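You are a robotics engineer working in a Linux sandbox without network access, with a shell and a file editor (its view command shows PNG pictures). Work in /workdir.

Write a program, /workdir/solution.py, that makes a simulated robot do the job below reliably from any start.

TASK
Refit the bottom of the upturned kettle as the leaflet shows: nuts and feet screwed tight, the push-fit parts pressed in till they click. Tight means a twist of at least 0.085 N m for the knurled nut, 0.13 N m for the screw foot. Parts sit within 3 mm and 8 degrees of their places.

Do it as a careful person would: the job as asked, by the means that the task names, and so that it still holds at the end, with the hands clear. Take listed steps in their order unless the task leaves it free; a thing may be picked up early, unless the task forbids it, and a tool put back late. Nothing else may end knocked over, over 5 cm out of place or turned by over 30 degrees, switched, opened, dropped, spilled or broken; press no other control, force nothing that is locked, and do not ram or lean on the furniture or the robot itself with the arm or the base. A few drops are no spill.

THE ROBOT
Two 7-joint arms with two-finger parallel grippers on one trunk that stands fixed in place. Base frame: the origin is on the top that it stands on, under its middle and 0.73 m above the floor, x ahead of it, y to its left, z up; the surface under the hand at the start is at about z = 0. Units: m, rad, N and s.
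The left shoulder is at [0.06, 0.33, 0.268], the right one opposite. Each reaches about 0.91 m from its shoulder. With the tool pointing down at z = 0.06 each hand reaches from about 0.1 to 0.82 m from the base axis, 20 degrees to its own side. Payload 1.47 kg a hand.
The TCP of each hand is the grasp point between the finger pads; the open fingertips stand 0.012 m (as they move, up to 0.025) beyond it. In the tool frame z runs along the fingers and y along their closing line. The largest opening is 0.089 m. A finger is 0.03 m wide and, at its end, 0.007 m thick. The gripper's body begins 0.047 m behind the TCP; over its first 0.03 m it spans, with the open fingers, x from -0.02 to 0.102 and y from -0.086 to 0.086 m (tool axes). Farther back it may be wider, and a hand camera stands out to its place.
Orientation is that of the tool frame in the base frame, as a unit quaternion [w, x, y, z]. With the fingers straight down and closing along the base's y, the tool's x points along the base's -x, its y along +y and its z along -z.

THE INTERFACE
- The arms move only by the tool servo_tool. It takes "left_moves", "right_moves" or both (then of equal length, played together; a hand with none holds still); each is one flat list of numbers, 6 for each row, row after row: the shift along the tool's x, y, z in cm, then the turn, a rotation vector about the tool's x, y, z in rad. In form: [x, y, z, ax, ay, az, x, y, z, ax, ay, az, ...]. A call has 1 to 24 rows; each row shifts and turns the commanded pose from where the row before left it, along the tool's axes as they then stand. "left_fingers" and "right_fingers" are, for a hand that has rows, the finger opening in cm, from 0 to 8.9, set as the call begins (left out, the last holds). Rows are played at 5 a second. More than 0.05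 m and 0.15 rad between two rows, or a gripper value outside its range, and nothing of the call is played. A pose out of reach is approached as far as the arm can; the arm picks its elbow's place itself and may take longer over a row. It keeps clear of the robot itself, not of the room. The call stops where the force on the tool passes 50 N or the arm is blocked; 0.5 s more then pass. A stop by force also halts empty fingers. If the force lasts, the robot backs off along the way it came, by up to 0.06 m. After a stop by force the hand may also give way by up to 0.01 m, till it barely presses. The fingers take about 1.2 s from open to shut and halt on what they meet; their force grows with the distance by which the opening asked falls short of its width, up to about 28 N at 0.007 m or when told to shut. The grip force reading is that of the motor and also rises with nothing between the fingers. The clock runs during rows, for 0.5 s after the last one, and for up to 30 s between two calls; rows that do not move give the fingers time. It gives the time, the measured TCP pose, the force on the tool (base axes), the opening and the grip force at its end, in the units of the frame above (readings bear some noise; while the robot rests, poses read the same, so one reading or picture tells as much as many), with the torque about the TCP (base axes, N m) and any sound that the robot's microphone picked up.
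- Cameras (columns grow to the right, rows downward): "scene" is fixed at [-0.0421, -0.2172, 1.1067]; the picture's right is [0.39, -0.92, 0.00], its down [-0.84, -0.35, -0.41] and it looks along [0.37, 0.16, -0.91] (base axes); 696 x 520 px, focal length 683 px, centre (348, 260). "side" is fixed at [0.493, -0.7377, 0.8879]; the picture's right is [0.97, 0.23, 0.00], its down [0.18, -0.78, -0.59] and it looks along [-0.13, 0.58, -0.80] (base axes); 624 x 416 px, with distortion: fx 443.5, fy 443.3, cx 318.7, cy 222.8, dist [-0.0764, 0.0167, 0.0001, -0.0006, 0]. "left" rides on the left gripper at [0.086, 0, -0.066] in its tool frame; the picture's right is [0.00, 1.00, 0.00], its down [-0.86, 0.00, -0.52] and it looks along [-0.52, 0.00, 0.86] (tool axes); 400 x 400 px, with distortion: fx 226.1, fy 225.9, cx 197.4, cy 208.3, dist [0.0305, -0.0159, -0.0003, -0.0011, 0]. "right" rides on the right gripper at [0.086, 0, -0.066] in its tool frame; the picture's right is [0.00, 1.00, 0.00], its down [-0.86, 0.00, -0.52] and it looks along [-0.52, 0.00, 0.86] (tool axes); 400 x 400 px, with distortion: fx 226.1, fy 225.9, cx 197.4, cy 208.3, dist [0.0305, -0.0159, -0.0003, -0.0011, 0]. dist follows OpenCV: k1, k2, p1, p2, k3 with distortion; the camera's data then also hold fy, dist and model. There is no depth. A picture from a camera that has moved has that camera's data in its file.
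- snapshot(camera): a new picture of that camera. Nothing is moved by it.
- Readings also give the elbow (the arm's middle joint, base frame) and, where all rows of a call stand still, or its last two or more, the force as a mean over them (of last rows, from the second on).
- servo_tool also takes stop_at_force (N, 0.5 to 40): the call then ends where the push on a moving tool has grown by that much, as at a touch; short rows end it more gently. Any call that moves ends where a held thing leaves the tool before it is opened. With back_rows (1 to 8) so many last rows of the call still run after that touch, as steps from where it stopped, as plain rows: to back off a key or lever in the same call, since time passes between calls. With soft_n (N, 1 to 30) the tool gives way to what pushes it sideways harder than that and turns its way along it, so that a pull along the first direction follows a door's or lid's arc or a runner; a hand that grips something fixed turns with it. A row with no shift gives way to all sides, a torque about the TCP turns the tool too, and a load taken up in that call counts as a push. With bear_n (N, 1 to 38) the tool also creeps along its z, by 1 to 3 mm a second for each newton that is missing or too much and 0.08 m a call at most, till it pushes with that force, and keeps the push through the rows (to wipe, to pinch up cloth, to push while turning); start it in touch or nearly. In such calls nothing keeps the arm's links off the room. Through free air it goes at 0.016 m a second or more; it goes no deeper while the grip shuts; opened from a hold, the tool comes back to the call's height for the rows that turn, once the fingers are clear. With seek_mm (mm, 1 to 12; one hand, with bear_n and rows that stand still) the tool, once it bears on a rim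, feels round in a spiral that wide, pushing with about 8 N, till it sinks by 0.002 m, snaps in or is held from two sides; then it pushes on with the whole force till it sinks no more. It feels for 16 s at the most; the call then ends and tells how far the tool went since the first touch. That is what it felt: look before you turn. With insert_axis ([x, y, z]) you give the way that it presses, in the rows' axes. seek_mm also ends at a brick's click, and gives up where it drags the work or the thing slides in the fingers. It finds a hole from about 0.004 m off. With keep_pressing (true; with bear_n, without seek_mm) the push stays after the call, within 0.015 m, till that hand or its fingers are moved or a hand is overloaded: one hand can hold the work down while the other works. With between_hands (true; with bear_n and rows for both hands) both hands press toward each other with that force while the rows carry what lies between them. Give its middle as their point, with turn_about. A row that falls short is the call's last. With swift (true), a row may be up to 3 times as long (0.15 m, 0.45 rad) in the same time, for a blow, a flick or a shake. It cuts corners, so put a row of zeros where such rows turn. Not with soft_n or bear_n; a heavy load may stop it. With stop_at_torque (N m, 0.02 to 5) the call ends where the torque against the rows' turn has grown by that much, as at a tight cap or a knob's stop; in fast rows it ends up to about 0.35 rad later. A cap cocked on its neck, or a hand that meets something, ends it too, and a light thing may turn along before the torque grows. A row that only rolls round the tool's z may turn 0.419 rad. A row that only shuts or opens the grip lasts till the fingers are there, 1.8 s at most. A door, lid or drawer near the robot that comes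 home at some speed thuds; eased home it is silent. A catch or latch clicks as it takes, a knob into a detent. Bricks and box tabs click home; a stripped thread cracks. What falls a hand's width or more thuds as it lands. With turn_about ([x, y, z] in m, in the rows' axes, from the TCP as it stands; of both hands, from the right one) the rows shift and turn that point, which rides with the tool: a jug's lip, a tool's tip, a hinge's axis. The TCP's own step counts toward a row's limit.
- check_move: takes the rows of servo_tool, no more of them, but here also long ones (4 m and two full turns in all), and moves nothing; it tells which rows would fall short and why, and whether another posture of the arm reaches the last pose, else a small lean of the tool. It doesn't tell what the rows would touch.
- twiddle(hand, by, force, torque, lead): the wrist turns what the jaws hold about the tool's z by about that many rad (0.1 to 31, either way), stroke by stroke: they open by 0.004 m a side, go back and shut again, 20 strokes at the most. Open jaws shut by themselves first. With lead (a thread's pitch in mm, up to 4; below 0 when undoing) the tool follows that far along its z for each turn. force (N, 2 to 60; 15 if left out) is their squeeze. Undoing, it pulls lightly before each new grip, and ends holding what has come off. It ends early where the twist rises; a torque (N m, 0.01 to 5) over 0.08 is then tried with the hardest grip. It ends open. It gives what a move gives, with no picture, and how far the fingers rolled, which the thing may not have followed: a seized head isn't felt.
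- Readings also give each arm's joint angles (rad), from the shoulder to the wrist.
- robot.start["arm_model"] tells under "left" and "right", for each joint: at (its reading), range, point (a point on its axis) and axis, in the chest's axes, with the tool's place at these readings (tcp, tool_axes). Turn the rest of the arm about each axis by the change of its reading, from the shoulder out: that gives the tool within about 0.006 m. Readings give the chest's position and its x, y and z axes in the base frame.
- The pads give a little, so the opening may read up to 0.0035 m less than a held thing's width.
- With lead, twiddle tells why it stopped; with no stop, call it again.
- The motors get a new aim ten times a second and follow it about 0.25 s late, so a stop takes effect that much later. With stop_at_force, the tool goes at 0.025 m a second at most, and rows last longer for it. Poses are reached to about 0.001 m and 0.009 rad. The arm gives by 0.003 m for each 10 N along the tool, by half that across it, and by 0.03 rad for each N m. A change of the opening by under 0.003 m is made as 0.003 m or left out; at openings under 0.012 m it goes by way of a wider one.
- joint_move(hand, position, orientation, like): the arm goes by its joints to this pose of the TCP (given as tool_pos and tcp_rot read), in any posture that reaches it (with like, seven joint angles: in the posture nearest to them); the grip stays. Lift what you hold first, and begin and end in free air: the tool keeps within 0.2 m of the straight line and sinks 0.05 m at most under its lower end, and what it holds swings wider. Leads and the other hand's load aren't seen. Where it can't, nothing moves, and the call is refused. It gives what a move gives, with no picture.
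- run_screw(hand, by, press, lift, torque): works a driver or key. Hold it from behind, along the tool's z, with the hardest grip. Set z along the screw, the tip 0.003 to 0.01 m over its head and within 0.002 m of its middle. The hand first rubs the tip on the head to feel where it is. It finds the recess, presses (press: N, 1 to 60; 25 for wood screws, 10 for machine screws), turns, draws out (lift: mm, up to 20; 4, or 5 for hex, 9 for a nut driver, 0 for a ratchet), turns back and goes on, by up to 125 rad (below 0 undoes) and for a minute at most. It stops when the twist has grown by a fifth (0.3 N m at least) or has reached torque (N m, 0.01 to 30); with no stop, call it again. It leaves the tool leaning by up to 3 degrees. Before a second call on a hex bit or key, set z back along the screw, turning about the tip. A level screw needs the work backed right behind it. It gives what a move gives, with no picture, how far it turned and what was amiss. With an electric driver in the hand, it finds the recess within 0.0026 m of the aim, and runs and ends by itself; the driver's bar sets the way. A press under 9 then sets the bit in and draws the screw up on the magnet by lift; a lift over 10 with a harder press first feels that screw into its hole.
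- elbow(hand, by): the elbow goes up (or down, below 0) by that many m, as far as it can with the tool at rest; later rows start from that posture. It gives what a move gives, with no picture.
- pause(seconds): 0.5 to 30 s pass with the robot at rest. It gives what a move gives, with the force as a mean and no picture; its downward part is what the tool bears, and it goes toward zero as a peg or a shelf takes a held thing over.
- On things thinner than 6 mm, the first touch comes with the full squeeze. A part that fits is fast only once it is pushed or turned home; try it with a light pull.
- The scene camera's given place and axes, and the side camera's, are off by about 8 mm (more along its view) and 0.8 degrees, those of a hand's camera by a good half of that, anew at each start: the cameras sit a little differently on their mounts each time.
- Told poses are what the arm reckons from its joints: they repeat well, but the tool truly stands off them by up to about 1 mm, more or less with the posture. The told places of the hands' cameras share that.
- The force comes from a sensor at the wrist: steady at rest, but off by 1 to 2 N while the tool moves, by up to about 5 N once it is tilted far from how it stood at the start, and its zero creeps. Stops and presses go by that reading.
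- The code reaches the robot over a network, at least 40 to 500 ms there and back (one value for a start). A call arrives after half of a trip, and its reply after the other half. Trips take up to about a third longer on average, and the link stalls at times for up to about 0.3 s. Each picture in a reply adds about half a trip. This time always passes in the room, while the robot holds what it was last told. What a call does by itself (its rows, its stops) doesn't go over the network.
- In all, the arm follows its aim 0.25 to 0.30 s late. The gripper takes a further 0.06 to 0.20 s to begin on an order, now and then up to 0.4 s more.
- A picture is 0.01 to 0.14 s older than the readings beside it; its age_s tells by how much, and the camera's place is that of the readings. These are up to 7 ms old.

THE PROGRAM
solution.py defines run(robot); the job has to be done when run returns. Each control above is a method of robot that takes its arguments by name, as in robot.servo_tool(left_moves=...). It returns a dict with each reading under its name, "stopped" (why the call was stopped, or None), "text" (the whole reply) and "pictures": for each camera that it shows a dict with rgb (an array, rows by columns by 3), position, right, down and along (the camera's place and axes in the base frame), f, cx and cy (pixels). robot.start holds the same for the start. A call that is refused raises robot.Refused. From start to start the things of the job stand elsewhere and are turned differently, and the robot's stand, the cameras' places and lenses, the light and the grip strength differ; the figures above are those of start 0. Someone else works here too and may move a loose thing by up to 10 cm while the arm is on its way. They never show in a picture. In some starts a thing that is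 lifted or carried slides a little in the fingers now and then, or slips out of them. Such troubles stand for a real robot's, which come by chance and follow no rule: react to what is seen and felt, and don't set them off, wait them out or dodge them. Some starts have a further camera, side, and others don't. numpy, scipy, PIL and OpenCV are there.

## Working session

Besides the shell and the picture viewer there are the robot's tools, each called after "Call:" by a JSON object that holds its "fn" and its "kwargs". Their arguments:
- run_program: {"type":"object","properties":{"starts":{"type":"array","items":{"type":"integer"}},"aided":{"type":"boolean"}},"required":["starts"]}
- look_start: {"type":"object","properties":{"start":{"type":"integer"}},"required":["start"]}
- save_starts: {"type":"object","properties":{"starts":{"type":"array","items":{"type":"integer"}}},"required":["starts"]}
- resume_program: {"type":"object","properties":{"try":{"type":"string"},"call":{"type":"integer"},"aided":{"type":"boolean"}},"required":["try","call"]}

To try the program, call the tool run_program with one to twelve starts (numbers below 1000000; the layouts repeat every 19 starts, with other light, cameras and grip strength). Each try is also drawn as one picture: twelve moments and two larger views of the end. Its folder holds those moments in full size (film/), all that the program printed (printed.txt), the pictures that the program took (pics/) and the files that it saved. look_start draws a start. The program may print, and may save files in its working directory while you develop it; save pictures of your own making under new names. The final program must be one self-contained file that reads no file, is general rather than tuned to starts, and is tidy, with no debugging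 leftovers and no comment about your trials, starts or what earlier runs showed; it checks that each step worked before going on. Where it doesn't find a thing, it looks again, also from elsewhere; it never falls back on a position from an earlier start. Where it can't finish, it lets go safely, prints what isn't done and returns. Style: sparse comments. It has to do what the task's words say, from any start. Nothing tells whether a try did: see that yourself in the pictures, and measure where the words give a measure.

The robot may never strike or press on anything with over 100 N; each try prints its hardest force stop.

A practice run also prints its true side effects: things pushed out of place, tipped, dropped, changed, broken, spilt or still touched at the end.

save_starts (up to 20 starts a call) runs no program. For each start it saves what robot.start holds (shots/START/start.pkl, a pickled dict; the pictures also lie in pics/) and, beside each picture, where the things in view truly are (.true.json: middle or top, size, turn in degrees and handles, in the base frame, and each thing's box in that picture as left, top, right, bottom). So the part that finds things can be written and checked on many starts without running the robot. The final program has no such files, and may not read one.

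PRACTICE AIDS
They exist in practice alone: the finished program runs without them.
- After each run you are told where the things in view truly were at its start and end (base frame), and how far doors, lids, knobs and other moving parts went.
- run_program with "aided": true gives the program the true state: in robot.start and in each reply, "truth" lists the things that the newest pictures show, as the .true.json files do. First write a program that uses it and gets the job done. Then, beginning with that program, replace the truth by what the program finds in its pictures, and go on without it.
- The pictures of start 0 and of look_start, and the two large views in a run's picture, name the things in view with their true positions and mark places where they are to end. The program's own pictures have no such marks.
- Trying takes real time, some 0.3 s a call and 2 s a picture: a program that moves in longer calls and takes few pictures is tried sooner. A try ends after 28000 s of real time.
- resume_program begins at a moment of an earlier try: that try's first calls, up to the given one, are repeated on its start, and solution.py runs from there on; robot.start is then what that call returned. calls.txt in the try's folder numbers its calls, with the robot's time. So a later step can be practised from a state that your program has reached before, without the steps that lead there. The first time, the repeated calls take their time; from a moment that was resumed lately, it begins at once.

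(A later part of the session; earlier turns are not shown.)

```bash
cd /workdir && ls && ls dev dev/src && wc -l dev/src/*
```

```text
__pycache__
dev
pics
runs
shots
solution.py
start0
dev:
b.sh
build.sh
c0.pkl
cal0.pkl
carve.py
ed.py
fake.py
final.sh
final_v1.py
final_v2.py
final_v3.py
final_v4.py
fit0.py
geo.py
k0.pkl
k1.pkl
ket.pkl
lab.py
leaf.pkl
lib0.py
mont.py
ov.py
pfit.py
pr.sh
res.py
src
src_v4
t1.py
t10.py
t11.py
t12.py
t2.py
t3.py
t4.py
t5.py
t6.py
t7.py
t8.py
t9.py
tools
vis.py
x1.py
x10.py
x11.py
x12.py
x13.py
x2.py
x3.py
x4.py
x5.py
x6.py
x7.py
x8.py
x9.py
x_common.py
x_hang.py
x_keep.py
x_legs.py
x_legs2.py
x_phys.py
x_probe.py
x_seal.py
x_tip.py

dev/src:
a_geo.py
b_arm.py
c_move.py
d_parts.py
e_see.py
f_find.py
g_spot.py
h_scene.py
i_grasp.py
j_job.py
   131 dev/src/a_geo.py
   129 dev/src/b_arm.py
   217 dev/src/c_move.py
   121 dev/src/d_parts.py
   253 dev/src/e_see.py
   191 dev/src/f_find.py
   269 dev/src/g_spot.py
   363 dev/src/h_scene.py
   255 dev/src/i_grasp.py
   696 dev/src/j_job.py
  2625 total
```

```bash
cd /workdir && cp dev/final_v4.py solution.py && rm -rf __pycache__ && diff -ru dev/src_v4 dev/src; cat dev/x_hang.py
```

```text
diff -ru dev/src_v4/f_find.py dev/src/f_find.py
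--- dev/src_v4/f_find.py	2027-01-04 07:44:40.210397870 +0000
+++ dev/src/f_find.py	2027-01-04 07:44:40.243086013 +0000
@@ -85,8 +85,14 @@
     return refine([view], COVER.body, turn_by_marks(view, pose, COVER_MARKS, 0.035))[:2]
 
 
-def leaning_guesses(view, clear):
-    """For each way that the cover's axis may point, the outlines of dark things vote for where its middle is."""
+def crowd(points):
+    """The most points in any one cell of a level grid."""
+    return np.bincount(np.int32(points[:, :2] // 0.006 % 128 @ (1, 128))).max()
+
+
+def leaning_guesses(view, clear, lifts=(0.0,)):
+    """For each way that the cover's axis may point, the outlines of dark things vote for where its middle is.
+    Its lowest point is at one of the lifts."""
     slopes = [cv2.Sobel(cv2.GaussianBlur(view.soft.mean(2), (0, 0), 1.5), cv2.CV_32F, 1 - k, k) for k in (0, 1)]
     _, labels, stats, _ = cv2.connectedComponentsWithStats(cv2.Canny(*np.int16(slopes), 25, 60, L2gradient=True) * clear)
     lines = (stats[labels, 4] > 50) & (labels > 0)
@@ -102,7 +108,7 @@
             radial = np.cross(np.cross(axis, normals), axis)
             touch = 0.0733 * radial / size(radial)[:, None] + 0.0175 * np.sign(normals @ axis)[:, None] * axis
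             height = 0.0733 * size(axis[:2]) + 0.0175 * axis[2]
-            middles = eye + rays * (height + touch[:, 2:] - eye[2]) / np.minimum(rays[:, 2:], -0.05) - touch
+            middles = max((eye + rays * (lift + height + touch[:, 2:] - eye[2]) / np.minimum(rays[:, 2:], -0.05) - touch for lift in lifts), key=crowd)
             votes = np.exp(-spatial.distance.cdist(middles[::12], middles, "sqeuclidean") / 0.004 ** 2)
             votes = votes[votes.sum(1).argmax()]
             found.append((votes.sum(), frame(votes @ middles / votes.sum(), turn)))
diff -ru dev/src_v4/h_scene.py dev/src/h_scene.py
--- dev/src_v4/h_scene.py	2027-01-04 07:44:40.210529017 +0000
+++ dev/src/h_scene.py	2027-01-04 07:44:40.244234793 +0000
@@ -288,6 +288,19 @@
         self.go(arm, goal, q)
         return arm
 
+    def caught_cover(self):
+        """Looks round the kettle for a cover that lies on it or hangs from a post."""
+        above, fits = Thing(COVER, self.kettle @ at(z=0.05), 1), []
+        views = [self.look(self.look_round(above)) for _ in range(3)]
+        for view in views:
+            near = view.shadow([(self.kettle, shape(disc(320, -110, 70)))]) & ~view.shadow(view.screens, 5)
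+            pose, agree = spot_fallen_cover(view, leaning_guesses(view, near, np.arange(0.03, 0.21, 0.015)))
+            if agree:
+                fits.append(refine(views, HOLLOW_COVER[:3], pose, own_freedom(pose)[:5], [(self.kettle, KETTLE_BULK)], (6, 4, 3, 2, 1.5, 1.5)))
+                note("caught", round(agree, 2), (carry(fits[-1][0], COVER.middle) / MM).round(1), fits[-1][0][:3, 2].round(2), round(fits[-1][1], 2))  # DEV
+        pose, agree, _ = max(fits, key=lambda fit: fit[1], default=(None, 0, None))
+        return Thing(COVER, pose, agree) if agree > 0.45 else None
+
     def dismiss(self, thing):
         self.loose = [old for old in self.loose if old is not thing]
         self.refuted.append(thing.middle)
diff -ru dev/src_v4/i_grasp.py dev/src/i_grasp.py
--- dev/src_v4/i_grasp.py	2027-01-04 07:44:40.211258607 +0000
+++ dev/src/i_grasp.py	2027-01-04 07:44:40.243643045 +0000
@@ -87,6 +87,17 @@
         yield Grasp(at(yaw=(hole + aside) * DEG) @ at(0.0713, 0, 0.02 - fingertip(0.005), half * DEG), 0.005, lay=UPRIGHT)
 
 
+def rim_grasps():
+    """Grasps across the cover's height, for one that stands too steeply to be taken by its boss."""
+    for hole, aside, lean, half in itertools.product((60, 180, 300), (-36, -18, 0, 18, 36), (0, -25, 25), (-90, 90)):
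+        rim = at(yaw=(hole + aside) * DEG) @ at(0.072, 0, 0.0175, lean * DEG) @ spin(y=-np.pi / 2)
+        yield Grasp(rim @ at(z=0.014 - fingertip(0.035), yaw=half * DEG), 0.035, 3 + abs(lean) / 50, UPRIGHT)
+
+
+def boss_grasps(step):
+    return [Grasp(grasp.pose, grasp.width, lay=UPRIGHT) for grasp in fitting_grasps(step)]
+
+
 def ring_grasps(pose):
     """Grasps from straight above across the seal, however it has fallen among the parts."""
     for angle in ROUND:
@@ -183,8 +194,7 @@
     def plan_grasp(self, thing, step):
         """The grasp that takes a part to its seat or, failing that, one that brings it nearer to being so taken."""
         if thing.kind is COVER and thing.pose[2, 2] < 0.9999:
-            by_boss = [Grasp(grasp.pose, grasp.width, lay=UPRIGHT) for grasp in fitting_grasps(step)]
-            return self.best_grasp(thing, wall_grasps() if thing.open_above else by_boss, self.arms)
+            return self.best_grasp(thing, wall_grasps() if thing.open_above else boss_grasps(step), self.arms)
         plan = None
         if not thing.propped:
             righting = [] if thing.upright else list(moving_grasps(thing, True))
diff -ru dev/src_v4/j_job.py dev/src/j_job.py
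--- dev/src_v4/j_job.py	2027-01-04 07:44:40.211286707 +0000
+++ dev/src/j_job.py	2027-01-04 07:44:40.244637248 +0000
@@ -97,7 +97,7 @@
             self.look(arm)  # DEV
 
     def hand_over(self, giver, step):
-        """Turns the upturned cover towards the other hand, which takes it by its boss."""
+        """Turns the cover's top towards the other hand, which takes it by its boss."""
         taker, grasp, back, opening = self.other(giver), next(fitting_grasps(step)), at(z=-0.07), 0.052
         choices = self.random.uniform((0.25, -0.2, 0.3, -0.5, 0, 0), (0.5, 0.2, 0.45, 0.5, 2 * np.pi, 2 * np.pi), (200, 6))
         places = np.array([at(*choice[:4]) @ spin(x=giver.side * np.pi / 2) @ at(yaw=choice[4]) for choice in choices])
@@ -122,7 +122,7 @@
         goal = cover.pose @ inv(places[best]) @ takes[best]
         self.loose.append(cover)
         self.close_on(Plan(0, taker, goal, goal @ back, None, opening, grasp), cover)
-        self.fingers(giver, 0.016)
+        self.fingers(giver, giver.held.width + 0.011)
         giver.hold(None)
         for arm in giver, taker:
             self.slide(arm, arm.pose @ back)
@@ -600,6 +600,28 @@
         self.play(arm, (0, 0, 0, 0, 0, -0.02))
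         self.let_go(arm)
 
+    def fetch_cover(self, step):
+        """Lifts a cover that has fallen onto the kettle off again, and lays it on the table."""
+        cover, by_boss = self.caught_cover(), boss_grasps(step)
+        if cover is None:
+            return
+        self.loose.append(cover)
+        plan = self.plan = self.best_grasp(cover, [*by_boss, *rim_grasps()], self.arms)
+        if plan is None:
+            raise Lost("the cover has fallen where the fingers do not fit")
+        arm = plan.arm
+        note("fetch", arm.name, plan.tag in by_boss, round(plan.cost, 2), plan.goal[:3, 2].round(2), plan.posture.round(2))  # DEV
+        self.fingers(arm, plan.opening)
+        self.go(arm, plan.hover, plan.posture)
+        self.come_over(arm, plan.hover)
+        self.close_on(plan, cover)
+        if not self.draws_off(arm, 0.03):
+            self.let_go(arm)
+            raise Lost("the cover is wedged on the kettle")
+        self.slide(arm, moved(arm.pose, UP * 0.06))
+        self.check_hold(arm)
+        self.put(arm if plan.tag in by_boss else self.hand_over(arm, step), step, UPRIGHT)
+
     def recover(self):
         """Lifts the hands clear and sets down what they hold."""
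         for arm in self.arms:
@@ -623,6 +645,8 @@
                 self.plan = None
                 self.recover()
                 note("STEP", step.kind.name)  # DEV
+                if step.kind is COVER and self.last_place is not None and size((self.last_place - self.kettle[:3, 3])[:2]) < 0.2:
+                    self.fetch_cover(step)
                 arm = self.take(step)
                 self.insert(arm, step)
                 self.fitted.append(step)
def work(self):
    for view in self.get_bearings(): self.scan(view)
    self.survey(self.complete)
    step = [s for s in STEPS if s.kind is COVER][0]
    rng = np.random.default_rng(int(abs(self.arms[1].q[0] + self.arms[0].q[1]) * 1e4))
    arm = self.take(step)
    plan = self.seat_plan(arm, step, arm.held)
    a = heading(self.kettle) + rng.uniform(-1.3, 1.3); r = rng.choice([0.02, 0.05, 0.07, 0.09, 0.11])
    over = moved(plan.hover, np.array([r * np.cos(a), r * np.sin(a), 0]))
    self.go(arm, plan.hover, plan.posture)
    self.slide(arm, over)
    self.slide(arm, moved(over, -UP * 0.03), step=0.004, stop_at_force=2)
    self.fingers(arm, 0.06); arm.hold(None)
    self.slide(arm, moved(arm.pose, UP * 0.05))
    note('STAGED', round(a, 2), r)
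    place = arm.pose[:3, 3]
    def recover(self=self, old=self.recover):
        if self.last_place is None: self.last_place = place
        old()
    self.recover = recover
    STEPS[:] = [step]
    def insert(arm, step): raise Lost('END: holds the cover for its seat')
    self.insert = insert
    try: self.fit(step)
    finally:
        for l in LOG:
            if any(k in l for k in ('STAGED', 'caught', 'fetch', 'shown')): print(l[:110])
Fitter.work = work
```

```bash
cd /workdir && ls runs/085_start226 runs/085_start226/pics runs/085_start226/film | head -80; cat runs/085_start226/printed.txt | tail -30; tail -30 runs/085_start226/calls_dev.txt | cut -c1-260
```

```text
runs/085_start226:
calls.txt
calls_dev.txt
film
film.png
log.txt
model.pkl
pics
printed.txt
solution.py
v001.pkl
v002.pkl
v003.pkl
v004.pkl
v005.pkl
v006.pkl
v007.pkl
v008.pkl
v009.pkl
v010.pkl
v011.pkl
v012.pkl
v013.pkl
v014.pkl
v015.pkl
v016.pkl
v017.pkl

runs/085_start226/film:
00_0s.png
01_14s.png
02_28s.png
03_33s.png
04_47s.png
05_62s.png
06_89s.png
07_101s.png
08_114s.png
09_121s.png
10_166s.png
11_183s.png

runs/085_start226/pics:
000_left.json
000_left.png
000_right.json
000_right.png
000_scene.json
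000_scene.png
000_side.json
000_side.png
003_left.json
003_left.png
007_right.json
007_right.png
012_left.json
012_left.png
017_left.json
017_left.png
022_left.json
022_left.png
026_left.json
026_left.png
032_right.json
032_right.png
037_right.json
037_right.png
042_right.json
042_right.png
046_right.json
046_right.png
050_right.json
050_right.png
056_right.json
056_right.png
065_right.json
065_right.png
079_right.json
079_right.png
084_right.json
  112.7   60 STAGED -2.83 0.11
  126.1   72 caught 0.62 [ 346.  -151.3  128.3] [-0.92 -0.36  0.18] 0.65
  126.1   72 fetch right False 3.52 [-0.26  0.16 -0.95] [ 0.3  -0.23  0.    2.2   0.24  1.38 -1.68]
Stopped: the cover is wedged on the kettle
Tightened to (N m): nothing
Not done: bottom cover
sim 183 real 430 cpu 97 seeks 0
  107.8   57 servo r p [ 301.3 -152.4  275.5] w 34.8 g 27.6 F [ 0.1 -0.2 -0.7] M [0.05 0.02 0.01] {'right_moves': 6} | None | None
  110.1   58 servo r p [ 301.3 -152.4  246. ] w 34.8 g 27.9 F [ 0.3  0.  -0.9] M [0.01 0.04 0.01] {'stop_at_force': 2, 'right_moves': 8} | None | None
  111.4   59 servo r p [ 301.2 -152.4  246.1] w 60.4 g 0.1 F [ 0.1 -0.1 -0.1] M [0.02 0.01 0.  ] {'right_moves': 1, 'right_fingers': 6.0} | None | None
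  112.7   60 servo r p [ 300.7 -152.9  297. ] w 60.4 g 0.1 F [ 0.3 -0.1  0. ] M [0.01 0.03 0.  ] {'right_moves': 3} | None | None
  114.3   61 servo r p [ 300.7 -153.   296.6] w 40.5 g 0.0 F [ 0.1 -0.2 -0.2] M [0.04 0.02 0.  ] {'right_moves': 1, 'right_fingers': 4.0} | None | None
  115.4   62 joint r p [ 373.1 -119.4  318.2] w 40.5 g 0.0 F [-0.2 -0.1  0.2] M [ 0.03 -0.03  0.01] {} | None | None
  116.6   63 pause r p [ 373.2 -119.6  318.5] w 40.5 g 0.1 F [ 0.  -0.2  0.1] M [0.03 0.   0.01] {'seconds': 0.5} | None | None
  118.1   65 servo r p [ 373.2 -119.6  318.5] w 40.5 g 0.0 F [-0.1 -0.2  0.2] M [ 0.03 -0.01  0.01] {'right_moves': 1, 'right_fingers': 4.0} | None | None
  120.3   66 joint r p [389.2 -91.4 319. ] w 40.5 g 0.0 F [ 0.  -0.6  0.2] M [0.1  0.01 0.01] {} | None | None
  121.5   67 pause r p [389.7 -91.6 319. ] w 40.5 g 0.1 F [ 0.3 -0.1  0.3] M [0.04 0.05 0.  ] {'seconds': 0.5} | None | None
  123.0   69 servo r p [389.7 -91.6 319. ] w 40.5 g 0.0 F [ 0.2 -0.2  0.2] M [0.04 0.03 0.  ] {'right_moves': 1, 'right_fingers': 4.0} | None | None
  124.9   70 joint r p [421.  -92.  318.6] w 40.5 g 0.0 F [-0.1  0.   0. ] M [ 0.   -0.01  0.  ] {} | None | None
  126.1   71 pause r p [421.1 -91.9 318.5] w 40.5 g 0.1 F [0.  0.1 0.2] M [ 0.   -0.01  0.  ] {'seconds': 0.5} | None | None
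  157.4   73 servo r p [421.1 -91.9 318.4] w 47.1 g 0.0 F [-0.1  0.1  0. ] M [-0.01 -0.02  0.  ] {'right_moves': 1, 'right_fingers': 4.7} | None | None
  159.7   74 joint r p [ 384.3 -171.3  253.4] w 47.1 g 0.0 F [-0.2 -0.1 -0.1] M [ 0.02 -0.03  0.  ] {} | None | None
  160.8   75 servo r p [ 383.9 -171.3  253.3] w 47.1 g 0.0 F [ 0.  -0.1  0. ] M [0.02 0.01 0.  ] {'right_moves': 2} | None | None
  162.0   76 pause r p [ 383.9 -171.3  253.3] w 47.1 g 0.1 F [-0.1 -0.2  0. ] M [ 0.03 -0.03 -0.01] {'seconds': 0.5} | None | None
  163.1   77 servo r p [ 377.1 -167.   230.2] w 47.1 g 0.0 F [-0.1 -0.2 -0.4] M [ 0.05 -0.01 -0.01] {'right_moves': 2} | None | None
  164.9   78 servo r p [ 371.  -163.3  205.6] w 47.1 g 0.2 F [ 0.   0.  -0.2] M [0.02 0.01 0.  ] {'stop_at_force': 5, 'right_moves': 6} | None | None
  166.4   79 servo r p [ 370.7 -163.4  205.7] w 34.8 g 28.2 F [-1.7 -0.2  0.7] M [ 0.01  0.07 -0.05] {'right_moves': 1, 'right_fingers': 0.0} | None | None
  167.6   80 pause r p [ 370.7 -163.4  205.7] w 34.8 g 28.3 F [-1.9 -0.1  0.5] M [ 0.    0.09 -0.07] {'seconds': 0.5} | None | None
  169.7   82 servo r p [ 371.1 -163.1  209.3] w 34.8 g 28.0 F [-1.9 -0.4 -1.2] M [-0.05  0.09 -0.07] {'right_moves': 6} | None | None
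  171.6   83 servo r p [ 370.7 -163.8  215.3] w 34.8 g 27.9 F [-1.2 -0.4 -0.9] M [-0.01  0.08  0.02] {'right_moves': 6} | None | None
  173.5   84 servo r p [ 370.8 -163.4  219.3] w 34.8 g 28.0 F [-2.  -0.2 -0.9] M [0.03 0.27 0.04] {'right_moves': 6} | None | None
  175.4   85 servo r p [ 369.4 -163.8  224. ] w 34.8 g 27.3 F [-2.8 -0.6 -2.3] M [-0.07  0.39  0.07] {'right_moves': 6} | None | None
  178.1   86 servo r p [ 370.9 -162.6  207.3] w 34.8 g 27.5 F [-3.8 -0.2 -0.2] M [-0.09  0.28 -0.04] {'right_moves': 10} | None | None
  179.2   87 servo r p [ 373.  -162.5  207.7] w 41.2 g 0.1 F [-0.3 -0.1 -0.2] M [ 0.02 -0.05 -0.01] {'right_moves': 1, 'right_fingers': 4.1} | None | None
  180.2   88 servo r p [ 372.8 -162.9  227.6] w 41.2 g 0.0 F [-0.3 -0.1 -0.3] M [ 0.04 -0.03 -0.02] {'right_moves': 2} | None | None
  181.1   89 servo r p [ 372.5 -162.9  247.1] w 41.2 g 0.0 F [-0.2 -0.1 -0.2] M [ 0.02 -0.03 -0.01] {'right_moves': 1} | None | None
  183.0   90 joint r p [ 286.3 -330.   585.1] w 41.2 g 0.0 F [ 0.1 -0.1 -0.2] M [0.02 0.01 0.01] {} | None | None
```

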